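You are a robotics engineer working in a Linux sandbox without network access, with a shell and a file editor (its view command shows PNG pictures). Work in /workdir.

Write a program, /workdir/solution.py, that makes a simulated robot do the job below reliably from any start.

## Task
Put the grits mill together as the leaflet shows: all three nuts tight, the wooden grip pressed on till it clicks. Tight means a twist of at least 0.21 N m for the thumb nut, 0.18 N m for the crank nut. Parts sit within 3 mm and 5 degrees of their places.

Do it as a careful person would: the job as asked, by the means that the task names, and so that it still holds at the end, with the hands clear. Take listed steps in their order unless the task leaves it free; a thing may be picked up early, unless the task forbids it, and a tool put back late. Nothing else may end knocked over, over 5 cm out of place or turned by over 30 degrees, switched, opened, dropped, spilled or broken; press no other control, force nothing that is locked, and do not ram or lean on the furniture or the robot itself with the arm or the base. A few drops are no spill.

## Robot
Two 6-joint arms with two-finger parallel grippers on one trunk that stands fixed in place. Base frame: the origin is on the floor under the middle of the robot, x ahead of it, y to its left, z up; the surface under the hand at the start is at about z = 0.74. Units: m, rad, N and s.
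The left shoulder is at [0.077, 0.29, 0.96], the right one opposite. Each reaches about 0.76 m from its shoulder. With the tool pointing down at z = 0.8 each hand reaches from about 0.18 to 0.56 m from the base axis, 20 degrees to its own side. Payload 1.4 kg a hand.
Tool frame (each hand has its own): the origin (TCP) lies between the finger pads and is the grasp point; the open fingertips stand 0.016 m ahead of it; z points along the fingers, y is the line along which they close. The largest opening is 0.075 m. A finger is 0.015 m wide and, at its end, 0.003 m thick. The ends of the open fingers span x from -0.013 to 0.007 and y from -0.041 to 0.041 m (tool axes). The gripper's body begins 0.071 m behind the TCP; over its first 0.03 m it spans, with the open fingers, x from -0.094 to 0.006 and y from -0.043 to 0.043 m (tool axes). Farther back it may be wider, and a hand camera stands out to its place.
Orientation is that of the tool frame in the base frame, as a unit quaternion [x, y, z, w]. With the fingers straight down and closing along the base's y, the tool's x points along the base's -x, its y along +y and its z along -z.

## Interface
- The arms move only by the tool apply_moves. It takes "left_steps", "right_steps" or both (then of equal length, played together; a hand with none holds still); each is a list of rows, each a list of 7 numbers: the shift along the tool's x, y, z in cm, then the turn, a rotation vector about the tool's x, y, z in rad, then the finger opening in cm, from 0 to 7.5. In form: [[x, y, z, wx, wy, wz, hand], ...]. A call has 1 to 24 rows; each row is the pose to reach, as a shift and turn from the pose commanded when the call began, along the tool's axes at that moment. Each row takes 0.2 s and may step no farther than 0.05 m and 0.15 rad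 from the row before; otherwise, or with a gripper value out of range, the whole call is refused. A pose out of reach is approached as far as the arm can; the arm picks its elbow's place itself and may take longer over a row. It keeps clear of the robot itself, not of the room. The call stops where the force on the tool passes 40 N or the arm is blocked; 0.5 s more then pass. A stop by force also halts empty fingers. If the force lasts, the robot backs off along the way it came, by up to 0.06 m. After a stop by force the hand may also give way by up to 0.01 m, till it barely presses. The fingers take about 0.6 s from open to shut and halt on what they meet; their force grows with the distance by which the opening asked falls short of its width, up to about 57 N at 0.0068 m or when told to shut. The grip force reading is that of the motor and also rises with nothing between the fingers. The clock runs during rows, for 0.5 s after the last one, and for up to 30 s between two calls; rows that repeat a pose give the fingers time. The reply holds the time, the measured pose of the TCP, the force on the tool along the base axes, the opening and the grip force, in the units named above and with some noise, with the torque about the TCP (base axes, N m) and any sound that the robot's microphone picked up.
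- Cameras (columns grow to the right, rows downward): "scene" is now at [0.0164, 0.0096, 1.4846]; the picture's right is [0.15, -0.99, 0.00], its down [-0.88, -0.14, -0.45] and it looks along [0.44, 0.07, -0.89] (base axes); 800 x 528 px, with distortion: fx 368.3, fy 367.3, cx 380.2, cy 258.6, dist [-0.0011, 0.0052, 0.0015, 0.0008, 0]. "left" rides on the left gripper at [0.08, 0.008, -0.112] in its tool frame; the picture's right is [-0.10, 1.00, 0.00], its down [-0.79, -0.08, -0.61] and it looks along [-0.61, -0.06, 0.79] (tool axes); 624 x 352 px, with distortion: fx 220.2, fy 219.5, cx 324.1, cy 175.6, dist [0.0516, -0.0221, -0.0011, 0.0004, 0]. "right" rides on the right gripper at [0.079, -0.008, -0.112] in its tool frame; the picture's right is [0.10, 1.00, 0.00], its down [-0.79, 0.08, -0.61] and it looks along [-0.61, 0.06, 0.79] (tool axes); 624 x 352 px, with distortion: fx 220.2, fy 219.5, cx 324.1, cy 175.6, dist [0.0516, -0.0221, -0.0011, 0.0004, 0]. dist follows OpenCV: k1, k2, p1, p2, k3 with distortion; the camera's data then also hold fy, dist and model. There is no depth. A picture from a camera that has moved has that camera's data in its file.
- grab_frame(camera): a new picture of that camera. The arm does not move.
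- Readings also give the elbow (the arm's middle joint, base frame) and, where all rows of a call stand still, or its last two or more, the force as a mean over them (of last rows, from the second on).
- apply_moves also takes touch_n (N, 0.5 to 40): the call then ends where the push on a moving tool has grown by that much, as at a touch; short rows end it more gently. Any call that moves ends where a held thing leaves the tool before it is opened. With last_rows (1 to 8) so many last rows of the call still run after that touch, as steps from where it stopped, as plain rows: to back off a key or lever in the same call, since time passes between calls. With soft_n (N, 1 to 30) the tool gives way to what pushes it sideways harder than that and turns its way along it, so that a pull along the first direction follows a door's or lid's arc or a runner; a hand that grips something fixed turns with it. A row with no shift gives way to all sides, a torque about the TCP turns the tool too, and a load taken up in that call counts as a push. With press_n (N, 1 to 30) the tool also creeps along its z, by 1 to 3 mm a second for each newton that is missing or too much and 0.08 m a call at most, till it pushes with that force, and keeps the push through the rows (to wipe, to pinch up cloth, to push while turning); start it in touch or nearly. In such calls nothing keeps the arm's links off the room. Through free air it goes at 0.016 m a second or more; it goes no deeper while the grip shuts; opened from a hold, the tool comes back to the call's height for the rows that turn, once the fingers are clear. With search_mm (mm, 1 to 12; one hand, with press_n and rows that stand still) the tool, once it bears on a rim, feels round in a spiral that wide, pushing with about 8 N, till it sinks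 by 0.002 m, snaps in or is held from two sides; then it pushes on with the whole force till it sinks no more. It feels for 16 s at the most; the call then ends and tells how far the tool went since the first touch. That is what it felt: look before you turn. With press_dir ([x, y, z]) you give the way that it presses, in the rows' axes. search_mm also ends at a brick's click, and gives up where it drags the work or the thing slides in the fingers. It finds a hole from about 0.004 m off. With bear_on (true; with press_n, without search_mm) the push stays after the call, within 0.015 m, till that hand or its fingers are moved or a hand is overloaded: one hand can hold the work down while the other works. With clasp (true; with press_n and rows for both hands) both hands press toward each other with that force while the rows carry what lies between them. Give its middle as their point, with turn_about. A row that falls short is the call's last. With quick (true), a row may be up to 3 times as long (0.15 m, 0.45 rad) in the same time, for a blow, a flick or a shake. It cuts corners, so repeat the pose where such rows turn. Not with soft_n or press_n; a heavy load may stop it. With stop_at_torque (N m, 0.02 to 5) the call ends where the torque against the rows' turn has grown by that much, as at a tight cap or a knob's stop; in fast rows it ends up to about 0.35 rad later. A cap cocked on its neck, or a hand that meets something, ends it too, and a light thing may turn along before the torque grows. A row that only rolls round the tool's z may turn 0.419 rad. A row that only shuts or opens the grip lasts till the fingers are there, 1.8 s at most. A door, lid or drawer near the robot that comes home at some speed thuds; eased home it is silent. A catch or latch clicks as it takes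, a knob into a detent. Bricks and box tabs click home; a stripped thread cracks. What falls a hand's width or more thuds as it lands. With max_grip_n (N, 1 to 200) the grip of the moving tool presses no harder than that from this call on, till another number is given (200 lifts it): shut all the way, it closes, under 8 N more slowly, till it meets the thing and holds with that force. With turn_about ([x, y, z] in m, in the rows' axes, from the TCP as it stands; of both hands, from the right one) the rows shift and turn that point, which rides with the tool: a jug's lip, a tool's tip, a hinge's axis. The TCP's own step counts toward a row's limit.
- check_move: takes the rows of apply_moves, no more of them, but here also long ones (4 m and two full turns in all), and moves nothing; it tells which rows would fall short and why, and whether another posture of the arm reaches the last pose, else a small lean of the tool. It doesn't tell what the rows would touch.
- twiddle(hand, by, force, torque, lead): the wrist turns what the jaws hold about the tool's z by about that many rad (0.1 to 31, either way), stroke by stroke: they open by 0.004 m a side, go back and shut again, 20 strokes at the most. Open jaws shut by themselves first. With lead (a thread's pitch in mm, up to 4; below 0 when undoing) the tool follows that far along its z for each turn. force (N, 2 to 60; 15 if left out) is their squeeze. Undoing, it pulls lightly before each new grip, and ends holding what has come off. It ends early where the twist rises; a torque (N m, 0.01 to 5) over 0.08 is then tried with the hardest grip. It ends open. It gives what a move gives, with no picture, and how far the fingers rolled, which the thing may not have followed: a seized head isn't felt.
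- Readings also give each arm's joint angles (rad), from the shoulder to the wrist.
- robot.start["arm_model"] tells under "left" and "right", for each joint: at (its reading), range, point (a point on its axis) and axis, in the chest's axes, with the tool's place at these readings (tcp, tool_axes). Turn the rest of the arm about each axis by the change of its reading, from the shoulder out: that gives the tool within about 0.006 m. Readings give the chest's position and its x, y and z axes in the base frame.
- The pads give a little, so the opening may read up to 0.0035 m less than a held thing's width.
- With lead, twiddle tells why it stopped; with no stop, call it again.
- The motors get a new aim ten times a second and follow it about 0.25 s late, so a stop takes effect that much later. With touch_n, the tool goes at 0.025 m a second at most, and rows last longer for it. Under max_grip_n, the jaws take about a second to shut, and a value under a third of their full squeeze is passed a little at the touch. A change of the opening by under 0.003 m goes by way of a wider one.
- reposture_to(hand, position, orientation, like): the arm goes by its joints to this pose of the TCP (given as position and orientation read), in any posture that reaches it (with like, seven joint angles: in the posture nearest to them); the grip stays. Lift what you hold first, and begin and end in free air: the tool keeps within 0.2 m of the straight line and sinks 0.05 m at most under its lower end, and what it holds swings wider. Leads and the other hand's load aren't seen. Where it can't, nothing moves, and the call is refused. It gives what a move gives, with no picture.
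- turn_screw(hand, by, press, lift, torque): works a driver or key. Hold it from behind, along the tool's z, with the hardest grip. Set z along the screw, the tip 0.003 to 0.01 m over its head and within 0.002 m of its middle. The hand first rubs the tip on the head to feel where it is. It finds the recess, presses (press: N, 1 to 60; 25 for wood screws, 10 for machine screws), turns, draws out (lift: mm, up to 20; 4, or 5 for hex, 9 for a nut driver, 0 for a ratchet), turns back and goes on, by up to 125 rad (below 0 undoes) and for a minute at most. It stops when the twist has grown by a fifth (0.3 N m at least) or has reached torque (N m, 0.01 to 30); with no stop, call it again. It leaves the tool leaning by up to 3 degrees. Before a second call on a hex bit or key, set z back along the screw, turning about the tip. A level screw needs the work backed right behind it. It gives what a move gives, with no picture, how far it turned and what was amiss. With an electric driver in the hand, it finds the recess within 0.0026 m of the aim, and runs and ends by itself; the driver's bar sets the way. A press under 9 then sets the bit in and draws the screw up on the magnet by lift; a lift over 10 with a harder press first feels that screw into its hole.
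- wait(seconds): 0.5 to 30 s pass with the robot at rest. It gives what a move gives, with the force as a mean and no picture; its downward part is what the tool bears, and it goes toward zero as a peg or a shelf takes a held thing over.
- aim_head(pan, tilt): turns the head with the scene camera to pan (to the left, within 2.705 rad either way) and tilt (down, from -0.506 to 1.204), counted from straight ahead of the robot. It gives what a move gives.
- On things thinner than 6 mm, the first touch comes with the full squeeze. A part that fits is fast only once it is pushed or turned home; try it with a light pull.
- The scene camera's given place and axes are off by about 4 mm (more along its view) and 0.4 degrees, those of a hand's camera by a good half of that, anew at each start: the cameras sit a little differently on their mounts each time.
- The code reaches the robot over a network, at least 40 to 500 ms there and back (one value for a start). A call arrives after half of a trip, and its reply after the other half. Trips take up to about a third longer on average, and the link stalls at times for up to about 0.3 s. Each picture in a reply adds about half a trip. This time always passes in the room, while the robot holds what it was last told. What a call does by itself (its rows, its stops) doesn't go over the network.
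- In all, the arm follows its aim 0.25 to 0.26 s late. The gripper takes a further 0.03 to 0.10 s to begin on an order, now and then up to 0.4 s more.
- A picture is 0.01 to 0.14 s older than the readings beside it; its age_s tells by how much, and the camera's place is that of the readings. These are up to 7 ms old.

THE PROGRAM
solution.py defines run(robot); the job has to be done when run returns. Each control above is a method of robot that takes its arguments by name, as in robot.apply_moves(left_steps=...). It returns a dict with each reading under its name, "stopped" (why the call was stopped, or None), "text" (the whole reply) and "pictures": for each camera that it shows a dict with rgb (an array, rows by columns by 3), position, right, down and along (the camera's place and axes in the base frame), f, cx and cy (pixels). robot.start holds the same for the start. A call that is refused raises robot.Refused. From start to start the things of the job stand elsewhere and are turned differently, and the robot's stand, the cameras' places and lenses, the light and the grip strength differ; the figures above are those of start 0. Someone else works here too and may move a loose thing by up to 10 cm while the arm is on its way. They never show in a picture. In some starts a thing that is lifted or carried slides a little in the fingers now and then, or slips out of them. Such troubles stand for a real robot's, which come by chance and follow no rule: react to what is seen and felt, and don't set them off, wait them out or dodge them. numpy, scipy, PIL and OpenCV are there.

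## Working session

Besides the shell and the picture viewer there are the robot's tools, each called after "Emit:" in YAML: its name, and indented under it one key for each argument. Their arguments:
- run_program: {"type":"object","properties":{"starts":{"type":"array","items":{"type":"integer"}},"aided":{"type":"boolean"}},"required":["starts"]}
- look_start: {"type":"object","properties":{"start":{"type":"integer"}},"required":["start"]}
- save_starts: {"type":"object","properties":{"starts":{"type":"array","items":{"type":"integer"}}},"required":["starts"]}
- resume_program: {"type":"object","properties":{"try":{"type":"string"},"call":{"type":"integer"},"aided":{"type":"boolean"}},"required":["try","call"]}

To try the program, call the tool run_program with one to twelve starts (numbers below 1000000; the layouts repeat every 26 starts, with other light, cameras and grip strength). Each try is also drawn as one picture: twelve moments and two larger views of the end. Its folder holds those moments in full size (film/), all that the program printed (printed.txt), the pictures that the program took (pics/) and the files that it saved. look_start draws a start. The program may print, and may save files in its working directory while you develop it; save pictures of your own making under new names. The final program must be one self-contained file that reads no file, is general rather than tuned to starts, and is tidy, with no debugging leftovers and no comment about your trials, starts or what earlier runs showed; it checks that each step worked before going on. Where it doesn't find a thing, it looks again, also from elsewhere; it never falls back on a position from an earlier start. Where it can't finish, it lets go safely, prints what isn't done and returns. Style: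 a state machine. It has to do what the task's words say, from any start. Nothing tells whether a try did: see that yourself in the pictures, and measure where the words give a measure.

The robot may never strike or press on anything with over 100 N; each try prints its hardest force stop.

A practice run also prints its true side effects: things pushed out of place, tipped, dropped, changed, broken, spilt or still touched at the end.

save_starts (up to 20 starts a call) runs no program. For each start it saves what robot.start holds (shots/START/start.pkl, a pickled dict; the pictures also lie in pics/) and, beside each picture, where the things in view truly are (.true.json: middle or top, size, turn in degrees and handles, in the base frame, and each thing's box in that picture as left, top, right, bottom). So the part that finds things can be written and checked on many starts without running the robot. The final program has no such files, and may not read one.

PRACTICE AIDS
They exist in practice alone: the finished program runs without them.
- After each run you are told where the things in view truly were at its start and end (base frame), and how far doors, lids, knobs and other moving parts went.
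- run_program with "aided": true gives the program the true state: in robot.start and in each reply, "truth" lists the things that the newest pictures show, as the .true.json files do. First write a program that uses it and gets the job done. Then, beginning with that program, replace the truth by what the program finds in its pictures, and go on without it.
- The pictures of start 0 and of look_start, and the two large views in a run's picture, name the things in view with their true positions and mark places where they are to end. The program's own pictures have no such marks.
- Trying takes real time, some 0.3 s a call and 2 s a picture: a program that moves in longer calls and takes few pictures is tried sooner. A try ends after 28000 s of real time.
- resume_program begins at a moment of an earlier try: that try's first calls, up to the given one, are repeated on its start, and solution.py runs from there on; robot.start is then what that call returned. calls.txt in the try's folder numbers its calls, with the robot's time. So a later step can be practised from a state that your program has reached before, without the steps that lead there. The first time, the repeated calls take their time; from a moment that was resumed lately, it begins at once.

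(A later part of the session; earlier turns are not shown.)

```bash
cd /workdir/dev; cat src/70_job.py
```

```text
# ---------------------------------------------------------------------------- the job

State = enum.Enum("State", "SURVEY CALIBRATE CHOOSE SEARCH DRAW_BASE FIND TOPPLE PICK SET_DOWN "
                           "INSERT PRESS LET_GO CHECK HOLD_CRANK SCREW STRAIGHTEN INSPECT "
                           "RECOVER GIVE_UP DONE")
OUTER_PARTS = ["pan", "case", "thumb nut 1", "thumb nut 2", "hopper", "crank", "crank nut", "grip"]
MOST_SETBACKS, MOST_VISITS = 6, 16


class Job(Worker):
    """The state machine: each state's method does its step and gives the next state."""

    def __init__(self, robot):
        super().__init__(robot)
        self.state, self.todo, self.tightened = State.SURVEY, list(LEAFLET), set()
        self.setbacks, self.visits = Counter(), Counter()
        self.lane = None            # the shift that the base still has to make
        self.move = None            # what is being done with the part
        self.origin = None          # where it was taken from

    def run(self):
        while self.state is not State.DONE:
            self.step()

    def step(self):
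        self.visits[self.name, self.state] += 1
        if (self.visits[self.name, self.state] > MOST_VISITS
                or self.setbacks[self.name] > MOST_SETBACKS):
            self.state = State.GIVE_UP
        try:
            self.state = getattr(self, self.state.name.lower())()
        except Setback as setback:
            print(f"{self.name}: {setback}")
            self.setbacks[self.name] += 1
            self.arm.mishaps.append(self.arm.joints)
            self.state = State.RECOVER

    # ------------------------------------------------------------------------ getting ready

    def survey(self):
        """Find the table, the boards, the base and the parts from above."""
        world, eyes, tries = self.world, self.eyes, self.setbacks["base"]
        self.use(None)
        self.link.call("aim_head", pan=0.05 + 0.06 * tries * (-1) ** tries, tilt=1.05)
        view = eyes.take_picture("scene")
        eyes.balance_white(view, at_height(GRID[42:112:2, 80:330:2].reshape(-1, 2), TABLE))
        eyes.find_table(view)
        world.things = []
        for name in [*BOARDS, "base"]:
            if not eyes.recognise(view, name):
                raise Setback(f"the {name} is not to be seen")
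        world.mill = ["base"]
        self.overlook()
        return State.CALIBRATE

    def calibrate(self):
        """Learn each arm's errors from two looks at the base."""
        for arm, aside in product(self.arms, (0.5, -0.5)):
            self.look_at(self.world.middle("base"), 0.13, [arm], aside)
        return State.CHOOSE

    def choose(self):
        """Take up the leaflet's next part, once all are found and the base is within reach."""
        if not self.todo:
            self.name = "spindle"
            return State.STRAIGHTEN
        world, self.lane = self.world, None
        self.overlook()
        missing = [name for name in self.todo if name not in world.things]
        if missing:
            self.name = missing[0]
            return State.SEARCH
        if world.mill == ["base"] and self.visits["base", State.DRAW_BASE] < 5:
            self.lane = self.planner.lane()
        if self.lane is None:
            self.name = self.todo[0]
            return State.CHECK if self.name in world.mill else State.FIND
        in_the_way = [name for name, found in self.planner.in_lane(self.lane).items() if found]
        self.name = max(in_the_way, key=lambda name: shape_of(name).height, default="base")
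        return State.FIND if in_the_way else State.DRAW_BASE

    def search(self):
        """Look over the table with the hands, from where the part was last seen outward."""
        world, name, table = self.world, self.name, self.world.table
        spots = [np.array([table.front + x, y, TABLE + 0.02]) for x in (-0.02, 0.18, 0.38)
                 for y in np.linspace(table.right + 0.12, table.left - 0.12, 6)]
        if name in world.things:
            spots.sort(key=lambda spot: norm(spot - world.middle(name)))
        for spot in spots:
            view = self.look_at(spot, 0.12, self.arms, SIDEWAYS[self.setbacks[name] % 3])
            if view and self.recognise(view, name, spot):
                return State.CHOOSE
        self.setbacks[name] += 1
        raise Setback("it is nowhere to be seen")

    def draw_base(self):
        """Slide the base nearer by its boss."""
        world = self.world
        arm, grasp, _, target, _ = self.planner.shove("base", grasps_of("base"), self.lane)
        self.take_hold("base", arm, grasp)
        in_hand = inv(arm.pose) @ world.pose("base")
        arm.haul((target - world.pose("base"))[:3, 3] * (1, 1, 0))
        self.check_grip()
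        world.put("base", None, world.resting("base", levelled(arm.pose @ in_hand)), FLAT)
        self.release(arm)
        self.look_at_mill()
        return State.CHOOSE

    # ------------------------------------------------------------------------ moving a part

    def find(self):
        """Look closely at the part."""
        world, name = self.world, self.name
        spot = world.middle(name)
        view = self.look_at(spot, shape_of(name).height / 2 + 0.06, self.arms,
                            SIDEWAYS[self.setbacks[name] % 3])
        if not (view and self.recognise(view, name, spot)):
            return State.SEARCH
        if norm(world.middle(name) - spot) > 0.05:
            return State.FIND
        return State.TOPPLE if name == "crank" and tilt_of(world.pose(name)) > 1 else State.PICK

    def topple(self):
        """Tip a crank that lies on its side back onto its face, by the rim of its hub."""
        pose = self.world.pose("crank")
        face = unit(pose[:3, 2] * (1, 1, 0))
        rim = Hold(inv(pose) @ shift(*pose[:3, 3] + 0.024 * face + (0, 0, 0.012)), 0.002)
        arm, grasp, _, target, _ = self.planner.shove(
            "crank", [grasp_at(rim, yaw, EASY_PITCH, 0) for yaw in YAWS], -0.036 * face)
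        self.use(arm)
        arm.opening = grasp.opening
        arm.go(pose @ grasp.pose @ shift(z=-APPROACH))
        if arm.reach(pose @ grasp.pose):
            arm.slide(target @ grasp.pose, 0.004)
        self.release(arm)
        return State.FIND

    def pick(self):
        """Take the part and lift it."""
        world, name = self.world, self.name
        self.move = arm, grasp, turn, _, final = self.planner.next_move(name, self.lane)
        self.take_hold(name, arm, grasp._replace(pose=turn @ grasp.pose))
        self.origin = world.pose(name) @ turn
        off = to_twist(inv(self.origin @ grasp.pose) @ arm.pose) * (1, 0, 1, 0, 1, 0)
        world.put(name, f"{arm.side} hand", arm.pose @ inv(grasp.pose @ from_twist(off)), IN_HAND,
                  arm.pose @ shift(*PAD))
        world.held[arm.side] = name
        arm.slide(self.way_out(self.origin) @ arm.pose)
        self.check_grip()
        return State.INSERT if final else State.SET_DOWN

    def set_down(self):
        """Leave the part on the ground, out of the way or for a better grasp."""
        world, arm, target = self.world, self.arm, self.move.target
        arm.go(self.way_out(target) @ target @ arm.grasp)
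        self.eyes.follow(self.eyes.look(arm.side), self.name, SLID, arm.grasp @ shift(*PAD))
        arm.slide(shift(z=-0.015) @ self.way_out(target) @ target @ arm.grasp)
        arm.descend(shift(z=-0.002) @ target @ arm.grasp)
        world.put(self.name, None, world.pose(self.name), UNEVEN)
        self.release(arm)
        return State.FIND if self.lane is None and target is not self.origin else State.CHOOSE

    def insert(self):
        """Bring the part over its seat and down through each tight spot."""
        arm, part, self.link.clicked = self.arm, self.part, False
        arm.go(shift(z=part.clear - part.seat) @ self.move.target @ arm.grasp)
        self.look_at_mill()
        arm.slide(self.over_seat(max(part.clear - 0.008, part.gates[0].height + HOVER)))
        for gate in part.gates:
            self.lower(gate.height + HOVER)
            self.pass_gate(gate)
        if self.name == "grip":
            return State.PRESS
        if not part.tight:
            self.lower(part.seat - 0.002)
        return State.LET_GO

    def press(self):
        """Push the grip on, harder each time, till it clicks."""
        home = self.over_seat(self.part.seat - 0.002)
        for force in (0, 4, 8, 12, 16, 22):
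            self.arm.slide(home, 0.004, (0, 0, -force))
            if self.link.clicked:
                return State.LET_GO
        raise Setback("it does not click")

    def let_go(self):
        """Leave the part in the mill."""
        self.mount(self.name, max(self.world.off_seat(self.name)[2, 3], 0), UNCHECKED)
        self.release(self.arm)
        return State.CHECK

    def check(self):
        """See that the part sits in its place, from other sides too if it seems not to."""
        world, name = self.world, self.name
        rise = world.off_seat(name)[2, 3]
        for aside in SIDEWAYS:
            self.mount(name, rise, UNCHECKED)
            if aside or norm(self.arm.pose[:3, 3] - world.middle(name)) > 0.15:
                view = self.look_at(world.middle(name), 0.09, self.arms, aside)
            else:
                view = self.look_at_mill()
            if view and self.sits(view, name, 0.011 if self.part.tight else 0.0028):
                break
        else:
            world.mill.remove(name)
            self.tightened.discard(name)
            raise Setback("it does not sit in its place")
        if self.part.tight and not (name in self.tightened and self.sits(view, name, 0.0028)):
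            self.tightened.discard(name)
            return State.HOLD_CRANK if name == "crank nut" else State.SCREW
        if name != "crank":
            self.mount(name, 0, SEATED)
        self.todo.remove(name)
        for arm in self.arms:
            arm.mishaps.clear()
        return State.CHOOSE

    def sits(self, view, name, most_rise):
        off = self.world.off_seat(name)
        most_tilt = 0.087 + DROOP * (name == "crank" and "crank nut" in self.todo)
        return ((view.scores.get(name) or 0) > BORNE_OUT and norm(off[:2, 3]) < 0.003
                and off[2, 3] < most_rise and tilt_of(off) < most_tilt)

    # ------------------------------------------------------------------------ the nuts

    def hold_crank(self):
        """Swing the crank toward the free hand, which then holds its pin."""
        world, hold = self.world, self.planner.crank_hold()
        if not hold.angle:
            self.take_hold("crank", hold.arm, hold.grasp)
            self.holder = hold.arm
            return State.SCREW
        arm, grasp, angle, _ = self.planner.stroke("crank", grasps_of("crank"), hold.angle, self.arms)
        self.take_hold("crank", arm, grasp)
        arm.turn(arm.pose, world.pose("crank")[:3, 3], angle * eased(abs(angle) / 0.1))
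        world.estimate.frame["crank"] = turn_z(angle) @ world.estimate.frame["crank"]
        self.release(arm)
        self.look_at_mill()
        return State.HOLD_CRANK

    def screw(self):
        """Run the nut down stroke by stroke, and wring it tight where it stops."""
        world, name = self.world, self.name
        arm, grasp, sweep, _ = self.planner.nut_stroke(
            name, [arm for arm in self.arms if arm is not self.holder],
            [self.holder.pose] if self.holder else [])
        self.take_hold(name, arm, grasp)
        centre, rise = world.seat(name)[:3, 3], np.clip(world.off_seat(name)[2, 3], 0, 0.007)
        home = world.seat(name) @ turn_z(yaw_of(world.off_seat(name))) @ grasp.pose
        stopped, frictions, turned = False, [], 0.0
        while name not in self.tightened:
            if turned > rise / THREAD + 25:
                raise Setback("it does not come tight")
            start = shift(z=max(rise - turned * THREAD, 0)) @ home
            if turned:
                back = wrap(yaw_of(arm.pose @ inv(start)) + 2) - 2
                arm.set_fingers(grasp.width + 0.011)
                arm.turn(start, centre, back * (1 - eased(-back / 0.35)), quick=True)
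                self.close()
            if stopped:
                stopped = False
                if self.wring(start, centre, np.median(frictions or 0.1)) > 1.25 * self.part.tight:
                    self.tightened.add(name)
            else:
                stopped = arm.turn(start, centre, sweep * eased(-sweep / 0.135),
                                   force=(0, 0, -1.5), stop_at_torque=0.27)
                frictions += [] if stopped else [arm.reads("torque")[2]]
            turned += max(2 - wrap(yaw_of(arm.pose @ inv(start)) + 2), 0.5)
        self.mount(name, 0, UNCHECKED)
        self.release(arm)
        if self.holder:
            self.mount("crank", 0, SEATED)
            self.release(self.holder)
            self.holder = None
        return State.CHECK

    # ------------------------------------------------------------------------ the end

    def straighten(self):
        """Set the spindle upright in its bearing; the push on the grip leaves it leaning."""
        world, nut = self.world, "crank nut"

        def miss():
            lean = apply(inv(world.pose("base")), world.middle(nut))[:2]
            return np.r_[-world.pose("base")[:2, :2] @ lean, 0]

        tries = self.visits[self.name, State.STRAIGHTEN]
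        if tries > 2 or (tries and norm(miss()) < 0.0015):
            return State.INSPECT
        arm, grasp, _, _ = self.planner.nut_stroke(nut, self.arms, steps=1)
        self.take_hold(nut, arm, grasp)
        for _ in range(4):
            self.look_at_mill()
            if norm(miss()) < 0.0007:
                break
            arm.nudge(world.middle(nut), miss())
        self.release(arm)
        self.look_at_mill()
        return State.STRAIGHTEN

    def inspect(self):
        """See from several sides that the parts still sit in their places, and stand back."""
        world, unseen = self.world, OUTER_PARTS
        for aside, arm in product(SIDEWAYS, self.arms):
            if unseen and self.look_at(world.middle(unseen[-1]), 0.1, [arm], aside):
                view = self.look_at_mill()
                unseen = [name for name in unseen if not self.sits(view, name, 0.0028)]
        self.use(None)
        print(f"Not seen in place: {', '.join(unseen)}" if unseen else "The mill is together.")
        return State.DONE

    def recover(self):
        """Get free after a setback, and start that part afresh."""
        world, arm = self.world, self.arm
        if arm.held and not arm.is_empty():
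            arm.slide(shift(z=-0.02) @ self.way_out(world.pose(self.name)) @ arm.pose)
            if self.move.final and self.setbacks[self.name] % 2:
                return State.INSERT
            self.move = self.move._replace(target=self.origin, final=False)
            return State.SET_DOWN
        if arm.held and self.move.final and norm(world.off_seat(self.name)[:2, 3]) < 0.01:
            self.mount(self.name, 0.006 * bool(self.part.tight), UNCHECKED)
        elif arm.held:
            world.put(self.name, None, world.resting(self.name, world.pose(self.name)), UNEVEN)
        self.release(arm)
        if self.holder:
            self.release(self.holder)
            self.holder = None
        return State.CHOOSE if world.mill else State.SURVEY

    def give_up(self):
        """Put back what is held, take the hands away and tell what is left."""
        try:
            if self.arm.held and not self.arm.is_empty():
                self.move = self.move._replace(target=self.origin)
                self.recover()
                self.set_down()
            self.recover()
            self.use(None)
        except Setback as setback:
            print(f"{self.name}: {setback}")
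        print("Not done:", ", ".join(self.todo))
        return State.DONE


def run(robot):
    Job(robot).run()
```

```bash
cd /workdir/dev; cat src/65_skills.py
```

```text
# ---------------------------------------------------------------------------- handwork

PLAINEST_FIRST = ["case", "runner stone", "hopper", "pan", "bed stone", "crank", "thumb nut 1",
                  "thumb nut 2", "grip", "crank nut", "spindle"]
LARGE_PARTS = ["base", "pan", "runner stone", "case", "hopper"]
LEANT = np.array([0, 0, 0, 0.012, 0.012, 0])
IN_HAND = np.array([0.002, 0.0005, 0.0015, 0.015, 0.04, 0.015])
SLID = (0.005, 0.0005, 0.005, 0.03, 0.2, 0.06)
SHOVED = (0.01, 0.01, 0, 0, 0, 0.1)
UNCHECKED = (0.001, 0.001, 0.004, 0.03, 0.03, 0.05)
SEATED = (0.0007, 0.0007, 0.0005, 0.007, 0.007, 0.02)
HOVER, DIP, SUNK = 0.005, 0.007, 0.0035
OFFSETS = np.vstack([(0, 0, 0), circle(0.0015, 0, 6), circle(0.003, 0, 8)])[:, :2]
KEY_STEP, KEY_STEPS = 0.15, 7
FIRST_TURN, TRIAL_PULL = 0.7, 0.012
SIDEWAYS = (0.0, 0.7, -0.7)


class Worker:
    """The looks and moves that the steps of the job are made of."""

    def __init__(self, robot):
        self.link = Link(robot)
        self.world = World(self.link)
        self.eyes = Eyes(self.world)
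        self.arms = [Arm(side, self.world) for side in SIDES]
        self.planner = Planner(self.world, self.arms)
        self.name, self.arm = "base", self.arms[0]      # the part and the arm at work
        self.holder = None                              # the arm that holds the crank still
        self.width = 0.0                                # the width of what was last taken

    @property
    def part(self):
        return part_of(self.name)

    def use(self, arm):
        """Work with one arm, or with none; the idle ones get out of the way."""
        for other in sorted(self.arms, key=lambda other: other is not self.arm):
            if other not in (arm, self.holder):
                other.park()
        self.arm = arm or self.arm

    def overlook(self):
        """Look from above for every loose part that is not where it was."""
        world = self.world
        self.use(None)
        view = self.eyes.take_picture("scene")
        names = ["base"] + [name for name in PLAINEST_FIRST if name not in world.mill]
        stale = [name for name in names if name in world.things and self.eyes.misses(view, name)]
        stale += world.mill[1:] * ("base" in stale)
        world.things = [name for name in world.things if name not in stale]
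        for name in names:
            if name not in world.things and not self.recognise(view, name) and name in stale:
                world.things.append(name)
            world.things += [name for name in world.mill if name not in world.things]

    def recognise(self, view, name, near=None):
        """Look for a part where it last was and on the ground; for the spindle first in its socket."""
        world = self.world
        sockets = [Guess(0, world.pose(board) @ turn_z(yaw) @ shift(*SOCKET), UPRIGHT, -0.25)
                   for board, yaw in product(BOARDS, (0, PI))]
        if name == "spindle" and self.eyes.adopt(view, name, sockets):
            world.put("socket", None, levelled(world.pose(name)), 0)
            return True
        likely = [Guess(0, world.pose(name), UNEVEN, 0.03)] if name in world.things else []
        return self.eyes.recognise(view, name, near, likely)

    def look_at(self, point, distance, arms, aside=0.0):
        """Take a picture of a point with the handier arm; None if none can."""
        choices = [(*arm.viewpoint(point, distance, aside), arm) for arm in arms]
        pose, _, arm = min(choices, key=lambda choice: choice[1]
                           + 2 * norm(point - shoulder(choice[2].side)))
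        if pose is None:
            return None
        self.use(arm)
        arm.opening = 0.06
        arm.go(pose)
        return self.eyes.look(arm.side)

    def look_at_mill(self):
        """Take a picture from where the hand is, and make sure of the mill and the load."""
        world, arm = self.world, self.arm
        if arm.held:
            self.check_grip()
            world.estimate.loosen(arm.held, 0.3 * IN_HAND, arm.grasp @ shift(*PAD))
        if "spindle" in world.mill:
            world.estimate.loosen("spindle", LEANT * (1 if "crank" in world.mill else 0.25), BEARING)
        view = self.eyes.look(arm.side)
        scores = [view.scores[name] for name in LARGE_PARTS
                  if name in world.mill and view.scores.get(name) is not None]
        if max(scores, default=1) < BORNE_OUT:
            if self.eyes.follow(view, "base", SHOVED, turns=(0, 0.2, -0.2)) < BORNE_OUT + 0.15:
                raise Setback("the base is not where it was")
        if arm.held == "grip" and view.scores.get("crank") == 0:
            raise Setback("the crank is not where it was")
        if arm.held and self.eyes.follow(view, arm.held, SLID, arm.grasp @ shift(*PAD)) < BORNE_OUT:
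            raise Setback("it sits oddly in the fingers")
        return view

    def take_hold(self, name, arm, grasp):
        """Come up to a part, look at it once more and close the fingers on it."""
        world = self.world
        self.use(arm)
        arm.opening = grasp.opening
        arm.go(world.pose(name) @ grasp.pose @ shift(z=-APPROACH))
        if name in world.mill:
            gone = self.look_at_mill().scores.get(name) == 0
        else:
            gone = self.eyes.misses(self.eyes.look(arm.side, [name]), name)
            world.settle(name)
        if gone:
            raise Setback(f"the {name} is not where it was")
        goal = world.pose(name) @ grasp.pose
        arm.slide(goal @ shift(z=-0.02))
        if not arm.reach(goal):
            raise Setback("the fingers met something")
        self.width = grasp.width
        self.close()

    def close(self):
        self.arm.set_fingers(0)
        self.check_grip()

    def check_grip(self):
        if not self.arm.grips(self.width):
            raise Setback("the fingers do not have it")

    def release(self, arm):
        """Let go and draw the fingers back."""
        self.world.held.pop(arm.side, None)
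        if arm.opening == 0:
            if not arm.is_empty():
                arm.relax()
            arm.set_fingers(min(float(arm.reads("grip_width")) + 0.015, 0.075))
        arm.slide(arm.pose @ shift(z=-APPROACH))

    def way_out(self, pose):
        """The shift that frees the part from a pose, in the mill or under the stand too."""
        rise = RISE
        if self.part.host in self.world.mill:
            off = (inv(self.world.seat(self.name)) @ pose)[:3, 3]
            rise = max(RISE, (self.part.clear - self.part.seat - off[2]) * (norm(off[:2]) < 0.05))
        under = STAND_FRONT + 0.005 - apply(pose, shape_of(self.name).points)[:, 0].min()
        return shift(1.5 * max(under, 0), 0, rise)

    def over_seat(self, height, turn=0.0):
        """The tool's pose that holds the part square over its seat, at a height."""
        yaw = yaw_of(self.world.off_seat(self.name)) + turn + self.yaw_miss()
        return (self.world.seat(self.name) @ shift(z=height - self.part.seat) @ turn_z(yaw)
                @ self.arm.grasp)

    def yaw_miss(self):
        """The turn that brings the case's ears over the studs."""
        return -wrap(yaw_of(self.world.off_seat("case")), PI) if self.name == "case" else 0.0

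    def lower(self, height):
        """Let the part down to a height, and free it where it catches."""
        for _ in range(3):
            if (self.arm.descend(self.over_seat(height))
                    or self.world.height(self.name) < self.part.seat + 0.006):
                return
            self.pass_gate(Gate(self.world.height(self.name)))
        raise Setback("it jams on its way down")

    def pass_gate(self, gate):
        """Set the part down on a tight spot, shifted or turned anew each time, till it sinks in."""
        world, arm, name = self.world, self.arm, self.name
        unshifted = KEY_STEPS * gate.keyed
        for attempt in range(unshifted + len(OFFSETS)):
            if world.height(name) < gate.height + HOVER / 2:
                arm.slide(self.over_seat(gate.height + HOVER))
            if attempt and gate.keyed:
                turn = -KEY_STEP * (-1) ** ((attempt - 1) // KEY_STEPS)
                arm.slide(self.over_seat(gate.height + HOVER, turn))
            self.look_at_mill()
            off = world.off_seat(name)
            if tilt_of(off) > 0.03 or norm(off[:2, 3]) > 0.005:
                arm.slide(self.over_seat(gate.height + HOVER))
            pressed = self.land(gate, OFFSETS[max(attempt - unshifted, 0)])
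            if self.takes_thread(gate, pressed) if self.part.tight else self.sinks_in(gate, pressed):
                return
        raise Setback("it does not go on")

    def takes_thread(self, gate, pressed):
        """Turn a nut a little and try it with a light pull; one that comes away is turned back."""
        world, arm, name = self.world, self.arm, self.name
        arm.turn(pressed, world.pose(name)[:3, 3], -FIRST_TURN * eased(5))
        low = world.height(name)
        arm.slide(shift(z=TRIAL_PULL) @ arm.pose, 0.006)
        if world.height(name) < low + 0.45 * TRIAL_PULL:
            arm.relax()
            return True
        arm.slide(self.over_seat(gate.height + HOVER, FIRST_TURN))
        return False

    def sinks_in(self, gate, pressed):
        """Wiggle a part that has not sunk in yet; tells whether it has then."""
        world, name = self.world, self.name
        if world.height(name) > gate.height - SUNK:
            self.arm.turn(pressed, world.pose(name)[:3, 3],
                          (0.03 if name == "case" else 0.08) * np.array([1, 1, 0, -1, -1, 0]))
        if gate.keyed and world.height(name) < gate.height - SUNK:
            self.arm.slide(self.over_seat(gate.height - 2 * DIP), 0.004)
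            return world.height(name) < gate.height - 2 * SUNK
        return world.height(name) < gate.height - SUNK

    def land(self, gate, offset):
        """Line the part up by the wrist and let it down by the shoulder; gives the aim."""
        world, arm = self.world, self.arm
        target = apply(world.seat(self.name), (*offset, gate.height + gate.mouth - self.part.seat))
        for tries_left in (3, 2, 1, 0):
            mouth = apply(world.pose(self.name), (0, 0, gate.mouth))
            rate = point_rates(arm.side, arm.joints, mouth)[:, 1]
            angle = (target - mouth)[2] / rate[2]
            miss = np.r_[(target - mouth - rate * angle)[:2], self.yaw_miss()]
            if norm(miss * (1, 1, 0.07)) < 0.0006 or not tries_left:
                break
            arm.nudge(mouth, miss)
        angle -= DIP / rate[2]
        pressed = shift(*rate * angle) @ arm.pose
        arm.play([arm.joints - SHOULDER_LIFT * angle * share for share in eased(2)])
        return pressed

    def wring(self, start, centre, friction):
        """Turn a nut on till it is well tight or proves to run free; gives the greatest twist."""
        arm, tight, twist = self.arm, self.part.tight, 0.0
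        for done, more in ((0, 0.55), (0.55, 0.35), (0.9, 0.3)):
            arm.turn(start, centre, -done - more * eased(more / 0.06), force=(0, 0, -1))
            twist = max(twist, arm.reads("torque")[2] - friction)
            if not 0.5 * tight < twist < 2 * tight:
                break
        return twist

    def mount(self, name, rise, spread):
        """Count a part as in the mill, so far above its seat."""
        world = self.world
        pose = world.seat(name) @ shift(z=rise) @ turn_z(yaw_of(world.off_seat(name)))
        world.put(name, part_of(name).host, pose, spread, pose)
        if name not in world.mill:
            world.mill.append(name)
```

```bash
cd /workdir/dev; cat src/50_arm.py src/60_plan.py
```

```text
# ---------------------------------------------------------------------------- moving an arm

STIFFNESS = np.array([80, 80, 80, 10, 10, 10.0])
SHOULDER_LIFT = np.array([0, -1.0, 0, 0, 0, 0])
PAD = np.array([-0.0015, 0, 0.007])     # the point between the fingers that takes a part
LINE_OF_SIGHT = np.linspace((0.07, 0, -0.096, 0.022), (0.025, 0, -0.022, 0.012), 7)


def eased(count):
    """Shares of a way for about count full steps, with a soft start and end."""
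    steps = np.r_[0.5, np.ones(max(int(count), 0)), 0.6, 0.25]
    return np.cumsum(steps) / steps.sum()


class Arm:
    """One arm. Poses are true ones, and the commands lead the joints by their friction."""

    def __init__(self, side, world):
        self.side, self.world, self.link = side, world, world.link
        self.aim, self.opening = forward(side, self.joints)[0], 0.05
        self.lag = np.zeros(6)          # how far the joints fell short in the last nudges
        self.mishaps = []               # the postures in which the present part went wrong
        spot = shoulder(side) + (0.115, 0.11 * SIDES[side], 0.08)
        self.rest = inverse(side, pointing_down(spot, bearing(side, spot), 0.25))

    @property
    def joints(self):
        return self.link.joints[self.side]

    @property
    def pose(self):
        return self.world.pose(f"{self.side} hand")

    @property
    def held(self):
        return self.world.held.get(self.side)

    @property
    def grasp(self):
        """The tool's pose in the frame of the part that it holds."""
        return inv(self.world.estimate.frame[self.held])

    def reads(self, what):
        return np.asarray(self.link.reading[f"{self.side}_{what}"])

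    def solve(self, poses):
        """The joint readings at which the tool truly has these poses."""
        estimate = self.world.estimate
        foot, hand = (inv(estimate.frame[f"{self.side} {node}"]) for node in ("foot", "hand"))
        return inverse(self.side, foot @ poses @ hand) - estimate.joint_errors[self.side]

    def reachable(self, pose):
        """A pose, leant about the fingers as little as it takes to come within reach."""
        axis = turn_z(bearing(self.side, pose[:3, 3]))[:3, 1] @ pose[:3, :3]
        for lean in sorted(np.linspace(-0.4, 0.4, 81), key=abs):
            leant = pose @ from_twist(np.r_[0, 0, 0, lean * axis])
            if slack(self.solve(leant)) > 0.02:
                return leant
        return pose

    def lead(self, joints, way, force):
        """How far the command must lie from the joints to move them one way and exert a force."""
        far = (UPPER_ARM * np.sin(joints[1]) - 0.35
               + FOREARM * np.sin(joints[1] + joints[2] - ELBOW_BEND))
        up = np.array([0.005, 0.018 + 0.045 * far, 0.010, 0.011, 0.011, 0.009])
        down = np.array([0.005, 0.025 + 0.06 * far, 0.018, 0.011, 0.011, 0.009])
        loads = [(PAD, force * np.ones(3))]
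        if self.held:
            loads.append((apply(inv(self.grasp), shape_of(self.held).centre),
                          (0, 0, part_of(self.held).weight)))
        tool = forward(self.side, joints)[0]
        torque = sum(push @ point_rates(self.side, joints, apply(tool, at)) for at, push in loads)
        return (up - down) / 2 + way * (up + down) / 2 + torque / STIFFNESS + self.lag

    def send(self, commands, **options):
        """Command poses as they are read; tells whether a stop on torque ended the move."""
        rows, haste = [self.aim], 3 if options.get("quick") else 1
        for command in commands:
            last = rows[-1]
            step = to_twist(inv(last) @ command)
            count = int(max(norm(step[:3]) / 0.048, norm(step[3:]) / 0.145) / haste) + 1
            rows += [last @ from_twist(step * (k + 1) / count) for k in range(count)]
        for first in range(1, len(rows), 21):
            batch = rows[first:first + 21]
            twists = [to_twist(inv(self.aim) @ row) for row in batch]
            options[f"{self.side}_steps"] = [
                np.r_[100 * twist[:3], twist[3:], 100 * self.opening].tolist() for twist in twists]
            reply = self.link.call("apply_moves", **options)
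            self.aim = batch[-1]
            trouble = reply["stopped"] or ("out of reach" in reply["text"] and "out of reach")
            if trouble:
                self.link.adrift.update(SIDES)
                if "stop_at_torque" in options and "torque" in trouble:
                    return True
                raise Setback(f"the {self.side} arm stopped: {trouble}")
        return False

    def play(self, postures, force=0.0, **options):
        """Go through joint postures, one to a row."""
        if slack(np.array(postures)).min() < min(0, slack(self.joints) - 0.03):
            raise Setback(f"the {self.side} arm does not reach that far")
        if self.side in self.link.adrift:
            self.aim = forward(self.side, self.joints + self.lead(self.joints, 0, 0))[0]
            self.link.call("reposture_to", hand=self.side, position=self.aim[:3, 3].tolist(),
                           orientation=Rotation.from_matrix(self.aim[:3, :3]).as_quat().tolist(),
                           like=self.reads("joint angles").tolist())
            self.link.adrift.remove(self.side)
        last, way, commands = self.joints, np.zeros(6), []
        for joints in postures:
            moves = np.abs(joints - last) > 0.0015
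            way, last = np.where(moves, np.sign(joints - last), way), np.where(moves, joints, last)
            led = np.clip(joints + self.lead(joints, way, force), JOINT_LOW + 0.015, JOINT_HIGH - 0.015)
            commands.append(forward(self.side, led)[0])
        return self.send(commands + commands[-1:], **options)

    def slide(self, pose, speed=0.015, force=0.0):
        """Go straight to a pose, by about speed metres a row."""
        start, self.lag = self.pose, np.zeros(6)
        twist = to_twist(inv(start) @ self.reachable(pose))
        shares = eased(max(norm(twist[:3]) / speed, norm(twist[3:]) / 0.1))
        self.play(self.solve(np.array([start @ from_twist(twist * k) for k in shares])), force)

    def reach(self, pose):
        """Go gently to a pose and make up for a miss; tells whether the hand got there."""
        self.slide(pose, 0.008)
        miss = (pose - self.pose)[:3, 3]
        if norm(miss) > 0.003:
            self.slide(shift(*miss / 2) @ pose)
        return norm((pose - self.pose)[:3, 3]) < 0.005

    def descend(self, pose):
        """Go down to a pose in short legs; tells whether nothing held the hand up."""
        start = self.pose
        twist = to_twist(inv(start) @ pose)
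        legs = int(norm(twist[:3]) / 0.02) + 1
        for leg in range(legs):
            stop = start @ from_twist(twist * (leg + 1) / legs)
            self.slide(stop, 0.008)
            if self.pose[2, 3] > stop[2, 3] + 0.006:
                return False
        return True

    def haul(self, way):
        """Draw a heavy thing along, easing its weight and pulling harder where the hand lags."""
        start, pull = self.pose, 9.0
        legs = int(norm(way) / 0.025) + 1
        for leg in range(1, legs + 3):
            stop = shift(*way * min(leg / legs, 1)) @ start
            self.slide(stop, 0.008, pull * unit(way) + (0, 0, 5))
            behind = (stop - self.pose)[:3, 3] @ unit(way)
            pull = np.clip(pull + 150 * behind, 0, 20)
            if leg >= legs and behind < 0.008:
                break

    def turn(self, pose, centre, angles, **options):
        """Swing a pose through angles about the vertical through centre."""
        return self.play(self.solve(np.array([spin(centre, angle) @ pose for angle in angles])),
                         **options)

    def relax(self):
        self.play([self.joints])

    def nudge(self, point, miss):
        """Move a point that rides with the tool by a small x, y and yaw, by the wrist alone."""
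        rates = np.r_[point_rates(self.side, self.joints, point)[:2, 3:],
                      0.1 * forward(self.side, self.joints)[1][5:, 3:]]
        step = np.linalg.solve(rates.T @ rates + 0.0003 * np.eye(3), rates.T @ (miss * (1, 1, 0.1)))
        goal, wrist = self.joints + np.r_[0, 0, 0, step], np.repeat([0, 1], 3)
        self.play([goal - run_up * wrist for run_up in (0.012, 0.012, 0.006, 0)])
        self.lag = np.clip(self.lag + 0.8 * (goal - self.joints) * wrist, -0.02, 0.02)

    def set_fingers(self, opening):
        self.opening = opening
        self.send([self.aim] * 2)

    def is_empty(self):
        return self.reads("grip_width") < 0.0007

    def grips(self, width):
        return width - 0.0045 < self.reads("grip_width") < width + 0.003 and not self.is_empty()

    def gaps(self, poses, balls, obstacles):
        """The free room round each ball at each pose; the arm's own upper part counts too."""
        centres = np.swapaxes(poses[..., :3, :3] @ balls[:, :3].T + poses[..., :3, 3:], -1, -2)
        swing, lift = np.moveaxis(self.solve(poses)[..., None, :2], -1, 0)
        upper_arm = np.stack([np.sin(lift) * np.cos(swing),
                              np.sin(lift) * np.sin(swing) * -SIDES[self.side], np.cos(lift)], -1)
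        offsets = centres - shoulder(self.side)
        along = np.clip((offsets * upper_arm).sum(-1, keepdims=True), 0, UPPER_ARM)
        own = norm(offsets - along * upper_arm, axis=-1) - 0.068
        return np.minimum(own, obstacles.distance(centres)) - balls[:, 3]

    def strain(self, poses):
        """A cost for how hard poses are to reach, and for how like those that went wrong."""
        joints = self.solve(poses)
        spare = slack(joints)
        cost = (4 * np.maximum(0.4 - spare, 0) + 0.15 * np.abs(joints[..., 5])
                + 0.3 * np.abs(joints[..., 4] - PI / 2))
        for mishap in self.mishaps:
            cost += np.exp(-(norm(joints - mishap, axis=-1) / 0.5) ** 2)
        return np.where(spare < 0.08, np.inf, cost)

    def crowding(self, poses, balls, obstacles):
        """A cost for how little room there is round the hand at poses."""
        needed = np.clip(0.4 * balls[:, 3], 0.0006, 0.006)
        gaps = self.gaps(poses, balls, obstacles)
        room, close = (gaps / needed).min(-1), np.clip(1 - gaps / 0.008, 0, 1).sum(-1)
        sight = self.gaps(poses, LINE_OF_SIGHT, obstacles).min(-1)
        cost = 0.4 * np.maximum(3 - room, 0) + 0.08 * close + 1.5 * (sight < 0)
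        return np.where(room < 1, np.inf, cost)

    def balls(self):
        """The room that the hand and its load take up."""
        balls = hand_balls(round(max(self.opening, float(self.reads("grip_width"))), 3))
        if self.held:
            points = apply(inv(self.grasp), shape_of(self.held).cloud(0.01))
            balls = np.vstack([balls, at_height(points, 0.002)])
        return balls

    def travel(self, goal):
        """Go to a joint posture, over whatever is in the way."""
        estimate, balls = self.world.estimate, self.balls()
        obstacles = self.world.obstacles(hands=[estimate.pose(side) for side in SIDES
                                                if side != self.side])
        foot, errors = estimate.frame[f"{self.side} foot"], estimate.joint_errors[self.side]
        best, widest = None, -np.inf
        for first, second in sorted(product((0, 0.12, 0.25, 0.4, 0.6, 0.85), repeat=2), key=sum):
            corners = np.array([self.joints, self.joints + first * SHOULDER_LIFT,
                                goal + second * SHOULDER_LIFT, goal])
            tools = np.array([foot @ forward(self.side, joints + errors)[0]
                              for joints in self.along(corners, 0.05)])
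            gaps = self.gaps(tools, balls, obstacles).min(1)
            from_ends = [gaps[end] - 0.002 + 0.2 * norm(tools[:, :3, 3] - tools[end, :3, 3], axis=1)
                         for end in (0, -1)]
            spare = (gaps - np.minimum(np.minimum(*from_ends), 0.025)).min()
            if spare > widest:
                best, widest = corners, spare
            if spare >= 0:
                break
        self.play(self.along(best, 0.1))
        estimate.loosen(self.side, (0.001, 0.0015, 0.0015, 0.002, 0.002, 0.002))

    @staticmethod
    def along(corners, pace):
        lengths = norm(np.diff(corners, axis=0) * (1.2, 1.4, 1, 0.7, 0.8, 0.8), axis=1) + 1e-6
        marks = np.r_[0, np.cumsum(lengths)]
        stops = eased(marks[-1] / pace) * marks[-1]
        return np.array([np.interp(stops, marks, column) for column in corners.T]).T

    def go(self, pose):
        self.travel(self.solve(self.reachable(pose)))

    def park(self):
        if np.abs(self.joints - self.rest).max() > 0.1:
            self.travel(self.rest)
            self.link.adrift.add(self.side)

    def viewpoint(self, point, distance, aside=0.0):
        """A free pose with the fingers aimed at a point, and how awkward it is."""
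        choices = np.array(list(product(np.linspace(-1.8, 1.8, 13), np.linspace(-0.9, 1.1, 11),
                                        (0, 0.04, 0.08))))
        poses = np.array([pointing_down(point, bearing(self.side, point) + yaw, pitch)
                          @ shift(z=-distance - more) for yaw, pitch, more in choices])
        cost = np.abs(choices - (aside, 0.1, 0)) @ (0.4, 1, 10)
        sight = (poses @ self.world.mounts[self.side])[:, :3, 3] - point
        cost += 2 * (point[0] + sight[:, 0] / np.maximum(sight[:, 2], 0.01) * (STAND_TOP - point[2])
                     < STAND_FRONT + 0.01)
        cost[slack(self.solve(poses)) < 0.08] = np.inf
        obstacles = self.world.obstacles()
        for index in np.argsort(cost)[:np.isfinite(cost).sum()]:
            if self.gaps(poses[index], self.balls(), obstacles).min() > 0.02:
                return poses[index], cost[index]
        return None, np.inf

# ---------------------------------------------------------------------------- planning

APPROACH, RISE = 0.045, 0.05
EASY_PITCH = 0.26           # the lean of the tool that puts the wrist straight over the fingers
YAWS = around(24)
YAW_STEP = YAWS[1]
LONGEST_STROKE = 11         # in steps of yaw
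REGRASP_COST = 3.0
CRAMPED_GAP, CRAMPED_LIFTS = 0.008, (0, 0.003, 0.0055, 0.0075)

Grasp = namedtuple("Grasp", "pose width opening dislike")
Move = namedtuple("Move", "arm grasp turn target final")
Station = namedtuple("Station", "poses costs")
Stroke = namedtuple("Stroke", "arm grasp angle cost")


def grasp_at(hold, turn, pitch, gap, lift=0.0, dislike=0.0):
    """The tool's pose in a part's frame, with the fingertips equally deep at any pitch."""
    lift += 0.0071 * (np.cos(pitch) - 1) + max(0.0068 * np.sin(pitch), -0.004 * np.sin(pitch))
    return Grasp(hold.frame @ pointing_down((0, 0, lift), turn, pitch) @ shift(*-PAD),
                 hold.width, hold.width + gap, dislike + abs(pitch - EASY_PITCH))


@cache
def grasps_of(name, cramped=False):
    """The grasps at which only the pads meet a part; cramped ones are narrow and shallow."""
    part, tree = part_of(name), cKDTree(shape_of(name).cloud(0.002))
    gap, lifts = (CRAMPED_GAP, CRAMPED_LIFTS) if cramped else (part.gap, [0])

    def room(grasp, opening):
        balls = hand_balls(opening)
        return (tree.query(apply(grasp.pose, balls[:, :3]))[0] - balls[:, 3]).min()

    grasps = [grasp_at(hold, turn, EASY_PITCH + step, gap, lift,
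                       150 * lift + 0.8 * (hold is not part.holds[0]))
              for hold, lift in product(part.holds, lifts) for turn in around(hold.turns)
              for step in (np.arange(-1.2, 0.9, 0.12) if hold.frame[2, 2] ** 2 > 0.5
                           else np.arange(-0.6, 0.3, 0.2))]
    return [grasp for grasp in grasps
            if room(grasp, grasp.opening) > 0.001 and room(grasp, grasp.width) > -0.002]


def own_turns(name):
    """The turns about its own axis that leave a part as it was."""
    period = part_of(name).period
    return np.array([turn_z(yaw) for yaw in (around(round(2 * PI / period)) if period else YAWS)])


class Planner:
    """Chooses hands, grasps and places."""

    def __init__(self, world, arms):
        self.world, self.arms = world, arms

    def station(self, grasps, poses, obstacles, rise=RISE):
        """What it costs to take or leave a part, by arm, grasp and pose of the part."""
        tools = poses @ np.array([grasp.pose for grasp in grasps])[:, None]
        dislike = np.array([[grasp.dislike] for grasp in grasps])
        balls = hand_balls(grasps[0].opening)
        downward = (tools[..., 2, 2] < -0.4) & (np.abs(tools[..., 2, 1]) < 0.5)
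        tools, costs = tools[downward], np.full((len(self.arms), *downward.shape), np.inf)
        for arm, table in zip(self.arms, costs):
            cost = np.max([arm.strain(stop) for stop in
                           (tools, tools @ shift(z=-APPROACH), shift(z=rise) @ tools)], axis=0)
            reached = np.isfinite(cost)
            cost[reached] += arm.crowding(tools[reached], balls, obstacles)
            table[downward] = cost + np.abs(tools[:, 2, 1])
        return Station(poses, costs + dislike)

    def at_seat(self, name, grasps, obstacles):
        """The station in the mill. Nuts and hexagons need room there for a sixth of a turn."""
        part = part_of(name)
        turns = own_turns(name) if part.period == PI else np.array([turn_z(yaw) for yaw in YAWS])
        poses, costs = self.station(grasps, self.world.seat(name) @ turns, obstacles,
                                    part.clear - part.seat)
        if part.tight or part.gates[-1].keyed:
            costs = np.max([np.roll(costs, step, -1) for step in range(5)], axis=0)
        slant = np.array([[tilt_of(grasp.pose @ turn_x(PI))] for grasp in grasps])
        return Station(poses, costs + 8 * bool(part.tight) * np.maximum(slant - 0.4, 0))

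    def on_ground(self, name, grasps, spots, rests, obstacles):
        """Pairs of stations: to leave a part on the ground, perhaps askew, and to take it again."""
        world, part = self.world, part_of(name)
        tilts = (0, 0.2, -0.2) if len(part.rests) > 1 and not part.period else (0,)
        for spot, rest in product(spots, rests):
            period = part.period or 2 * PI * (abs(np.sin(rest)) > 0.1)
            for yaw in around(max(1, round(period / 0.8)), period):
                pose, turns = world.resting(name, turn_z(yaw) @ turn_x(rest), spot), own_turns(name)
                poses = np.array([world.resting(name, pose @ turn @ turn_y(tilt), spot)
                                  for tilt in tilts for turn in turns])
                costs = self.station(grasps, poses, obstacles).costs
                yield (Station(poses, costs + 4 * np.repeat(np.abs(tilts), len(turns))),
                       Station(poses[:len(turns)], costs[..., :len(turns)]))

    def next_move(self, name, lane=None):
        """The first move on a part's way into the mill, or out of the base's lane if one is given.

        A part that can only be had with a cramped grasp is first moved into the open.
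        """
        world, part = self.world, part_of(name)
        obstacles, spots = world.obstacles(without=[name]), self.free_spots(name, lane)
        for cramped in (False, True):
            grasps, relays = grasps_of(name, cramped), []
            start = self.station(grasps, world.pose(name) @ own_turns(name), obstacles)
            if np.isinf(start.costs.min()):
                continue
            seat = None if cramped or lane is not None else self.at_seat(name, grasps, obstacles)
            for count, rests, enough in ((0, (), 2 + REGRASP_COST), (6, part.rests[:1], np.inf),
                                         (3, part.rests[1:], np.inf)):
                relays += self.on_ground(name, grasps, spots[:count], rests, obstacles)
                cost, station = self.route(start, relays, seat)
                if cost < enough:
                    both = start.costs.min(-1) + station.costs.min(-1)
                    arm, grasp = np.unravel_index(both.argmin(), both.shape)
                    return Move(self.arms[arm], grasps[grasp],
                                own_turns(name)[start.costs[arm, grasp].argmin()],
                                station.poses[station.costs[arm, grasp].argmin()], station is seat)
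        raise Setback(f"no grasp brings the {name} on")

    @staticmethod
    def route(start, relays, seat):
        """The cost and the first station of the cheapest way to the seat, or else to the ground."""
        stations = [leave for leave, _ in relays] + ([seat] if seat else [])
        if not stations:
            return np.inf, None
        leave = np.array([station.costs.min(-1).ravel() for station in stations])
        take = np.array([station.costs.min(-1).ravel()
                         for station in [start] + [take for _, take in relays]])
        steps, onward = (take[:, None] + leave).min(-1), np.zeros(len(stations))
        if seat:
            onward[:-1] = np.inf
            for _ in range(3):
                onward[:-1] = REGRASP_COST + (steps[1:] + onward).min(1)
        totals = steps[0] + onward
        return totals.min(), stations[totals.argmin()]

    def lane_distance(self, points, lanes):
        """How close the base comes to points when it is drawn along each lane."""
        base = self.world.pose("base")
        moves = np.linspace(0, 1, 7)[:, None, None] * np.asarray(lanes)[..., None, None, :]
        local = (points[:, :2] - base[:2, 3] - moves) @ base[:2, :2]
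        return norm(np.maximum(np.abs(local) - (0.078, 0.05), 0), axis=-1).min(-2) - 0.022

    def free_spots(self, name, lane=None):
        """Spots with level ground and room for a part, the handiest first."""
        world, radius = self.world, max(shape_of(name).radius, shape_of(name).height / 2)
        spots = GRID[::3, ::3].reshape(-1, 2)
        others = np.vstack([apply(world.pose(other), shape_of(other).cloud(0.01))[:, :2]
                            for other in world.things if other not in [name, *BOARDS]])
        room = np.minimum(cKDTree(others).query(spots)[0], world.table.inset(spots)) - radius
        if lane is not None:
            room = np.minimum(room, self.lane_distance(spots, lane) - radius - 0.03)
        rings = at_height(spots, TABLE)[:, None] + circle(radius + 0.012, 0, 12)
        reach = np.array([norm(spots - shoulder(side)[:2], axis=1) for side in SIDES])
        cost = (np.maximum(reach.max(0), 0.5) + 2 * np.abs(reach.min(0) - 0.36)
                - 4 * np.minimum(room, 0.08))
        cost[(room < 0.02) | (np.ptp(world.ground(name, rings), axis=1) > 0)] = np.inf
        chosen = []
        while np.isfinite(cost.min()) and len(chosen) < 6:
            chosen.append(spots[cost.argmin()])
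            cost[norm(spots - chosen[-1], axis=1) < 0.07] = np.inf
        return chosen

    def in_lane(self, lanes):
        """For each loose part, whether it is in the way of the base along each lane."""
        world = self.world
        return {name: self.lane_distance(apply(world.pose(name), shape_of(name).cloud(0.02)),
                                         lanes).min(-1) < 0.02 for name in world.loose()}

    def lane(self):
        """The shift that brings the base within good reach of both arms; None if it is there."""
        world, base = self.world, self.world.pose("base")
        lanes = np.array([(0, 0), *product(np.arange(-0.3, 0.05, 0.01), np.arange(-0.1, 0.1, 0.01))])
        reach = np.sort([norm(base[:2, 3] + lanes - shoulder(side)[:2], axis=1) for side in SIDES], 0)
        beyond = np.maximum(reach.T - (0.39, 0.49), 0)
        if beyond[0].max() < 0.03:
            return None
        corners = apply(base, oblong(-100, 100, 72, 22, 0) / 1000)[:, :2]
        cost = (5 * beyond.sum(1) + norm(lanes, axis=1) + 0.02 * sum(self.in_lane(lanes).values())
                + 50 * np.maximum(0.012 - world.table.inset(corners + lanes[:, None]).min(1), 0))
        for board in BOARDS:
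            room = self.lane_distance(apply(world.pose(board), SHAPES["board"].points[::9]), lanes)
            cost += 50 * np.maximum(min(0.015, room[0].min()) - room.min(1), 0)
        best = lanes[cost.argmin()]
        return best if norm(best) > 0.035 and cost.min() < cost[0] - 0.08 else None

    def shove(self, name, grasps, way):
        """The move that takes a thing a level way, or as much of it as one grasp can."""
        pose, obstacles = self.world.pose(name), self.world.obstacles(without=[name])
        for share in (1, 0.5, 0.25):
            poses = np.array([shift(*way * share * k) @ pose for k in (0, 0.33, 0.67, 1)])
            costs = self.station(grasps, poses, obstacles, 0).costs.max(-1)
            if np.isfinite(costs.min()):
                arm, grasp = np.unravel_index(costs.argmin(), costs.shape)
                return Move(self.arms[arm], grasps[grasp], np.eye(4), poses[-1], False)
        raise Setback(f"no hand has room to move the {name}")

    def stroke(self, name, grasps, angle, arms, hands=()):
        """The grasp that turns a part in the mill by as much of an angle as can be."""
        pose, obstacles = self.world.pose(name), self.world.obstacles([name], hands)
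        angles = np.linspace(0, angle, int(abs(angle) / YAW_STEP) + 2)
        tools = (np.array([pose @ turn_z(step) for step in angles])
                 @ np.array([grasp.pose for grasp in grasps])[:, None])
        balls, strokes = hand_balls(grasps[0].opening), []
        for arm in arms:
            costs = np.maximum(arm.strain(tools), arm.strain(tools @ shift(z=-APPROACH)))
            reached = np.isfinite(costs)
            costs[reached] += arm.crowding(tools[reached], balls, obstacles)
            costs = np.maximum.accumulate(costs, 1) + 4 * np.log(angle / (angles + 1e-3 * angle))
            strokes += [Stroke(arm, grasp, angles[1 + cost[1:].argmin()],
                               cost[1:].min() + 3 * grasp.dislike)
                        for grasp, cost in zip(grasps, costs)]
        best = min(strokes, key=lambda stroke: stroke.cost)
        if np.isinf(best.cost):
            raise Setback(f"no hand has room to turn the {name}")
        return best

    def nut_stroke(self, name, arms, hands=(), steps=LONGEST_STROKE):
        grasps = [grasp_at(part_of(name).holds[0], yaw, EASY_PITCH + step, part_of(name).gap)
                  for yaw in YAWS for step in (0, -0.15, 0.2)]
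        return self.stroke(name, grasps, -steps * YAW_STEP, arms, hands)

    def crank_hold(self):
        """How to hold the crank's pin clear of the hand on the nut, after turning it by an angle."""
        world, turner = self.world, self.nut_stroke("crank nut", self.arms)
        arm = next(arm for arm in self.arms if arm is not turner.arm)
        obstacles = world.obstacles(["crank"], [
            world.pose("crank nut") @ turn_z(share * turner.angle) @ turner.grasp.pose
            for share in np.linspace(0.15, 0.85, 5)])
        grasps = [grasp_at(CRANK_PIN, PI + turn, pitch, 0.02) for turn in np.linspace(-1.2, 1.2, 9)
                  for pitch in (0.7, 0.9, 1.1, 1.3)]
        tools = (np.array([world.pose("crank") @ turn_z(yaw) for yaw in YAWS])
                 @ np.array([grasp.pose for grasp in grasps])[:, None])
        costs = np.maximum(arm.strain(tools), arm.strain(tools @ shift(z=-APPROACH)))
        costs += 2 * arm.crowding(tools, hand_balls(0.03), obstacles)
        costs += 0.8 * (YAWS > 0) + 0.1 * np.abs(wrap(YAWS))
        if np.isinf(costs.min()):
            raise Setback("no hand has room to hold the crank")
        grasp, yaw = np.unravel_index(costs.argmin(), costs.shape)
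        return Stroke(arm, grasps[grasp], wrap(YAWS[yaw]), costs.min())
```

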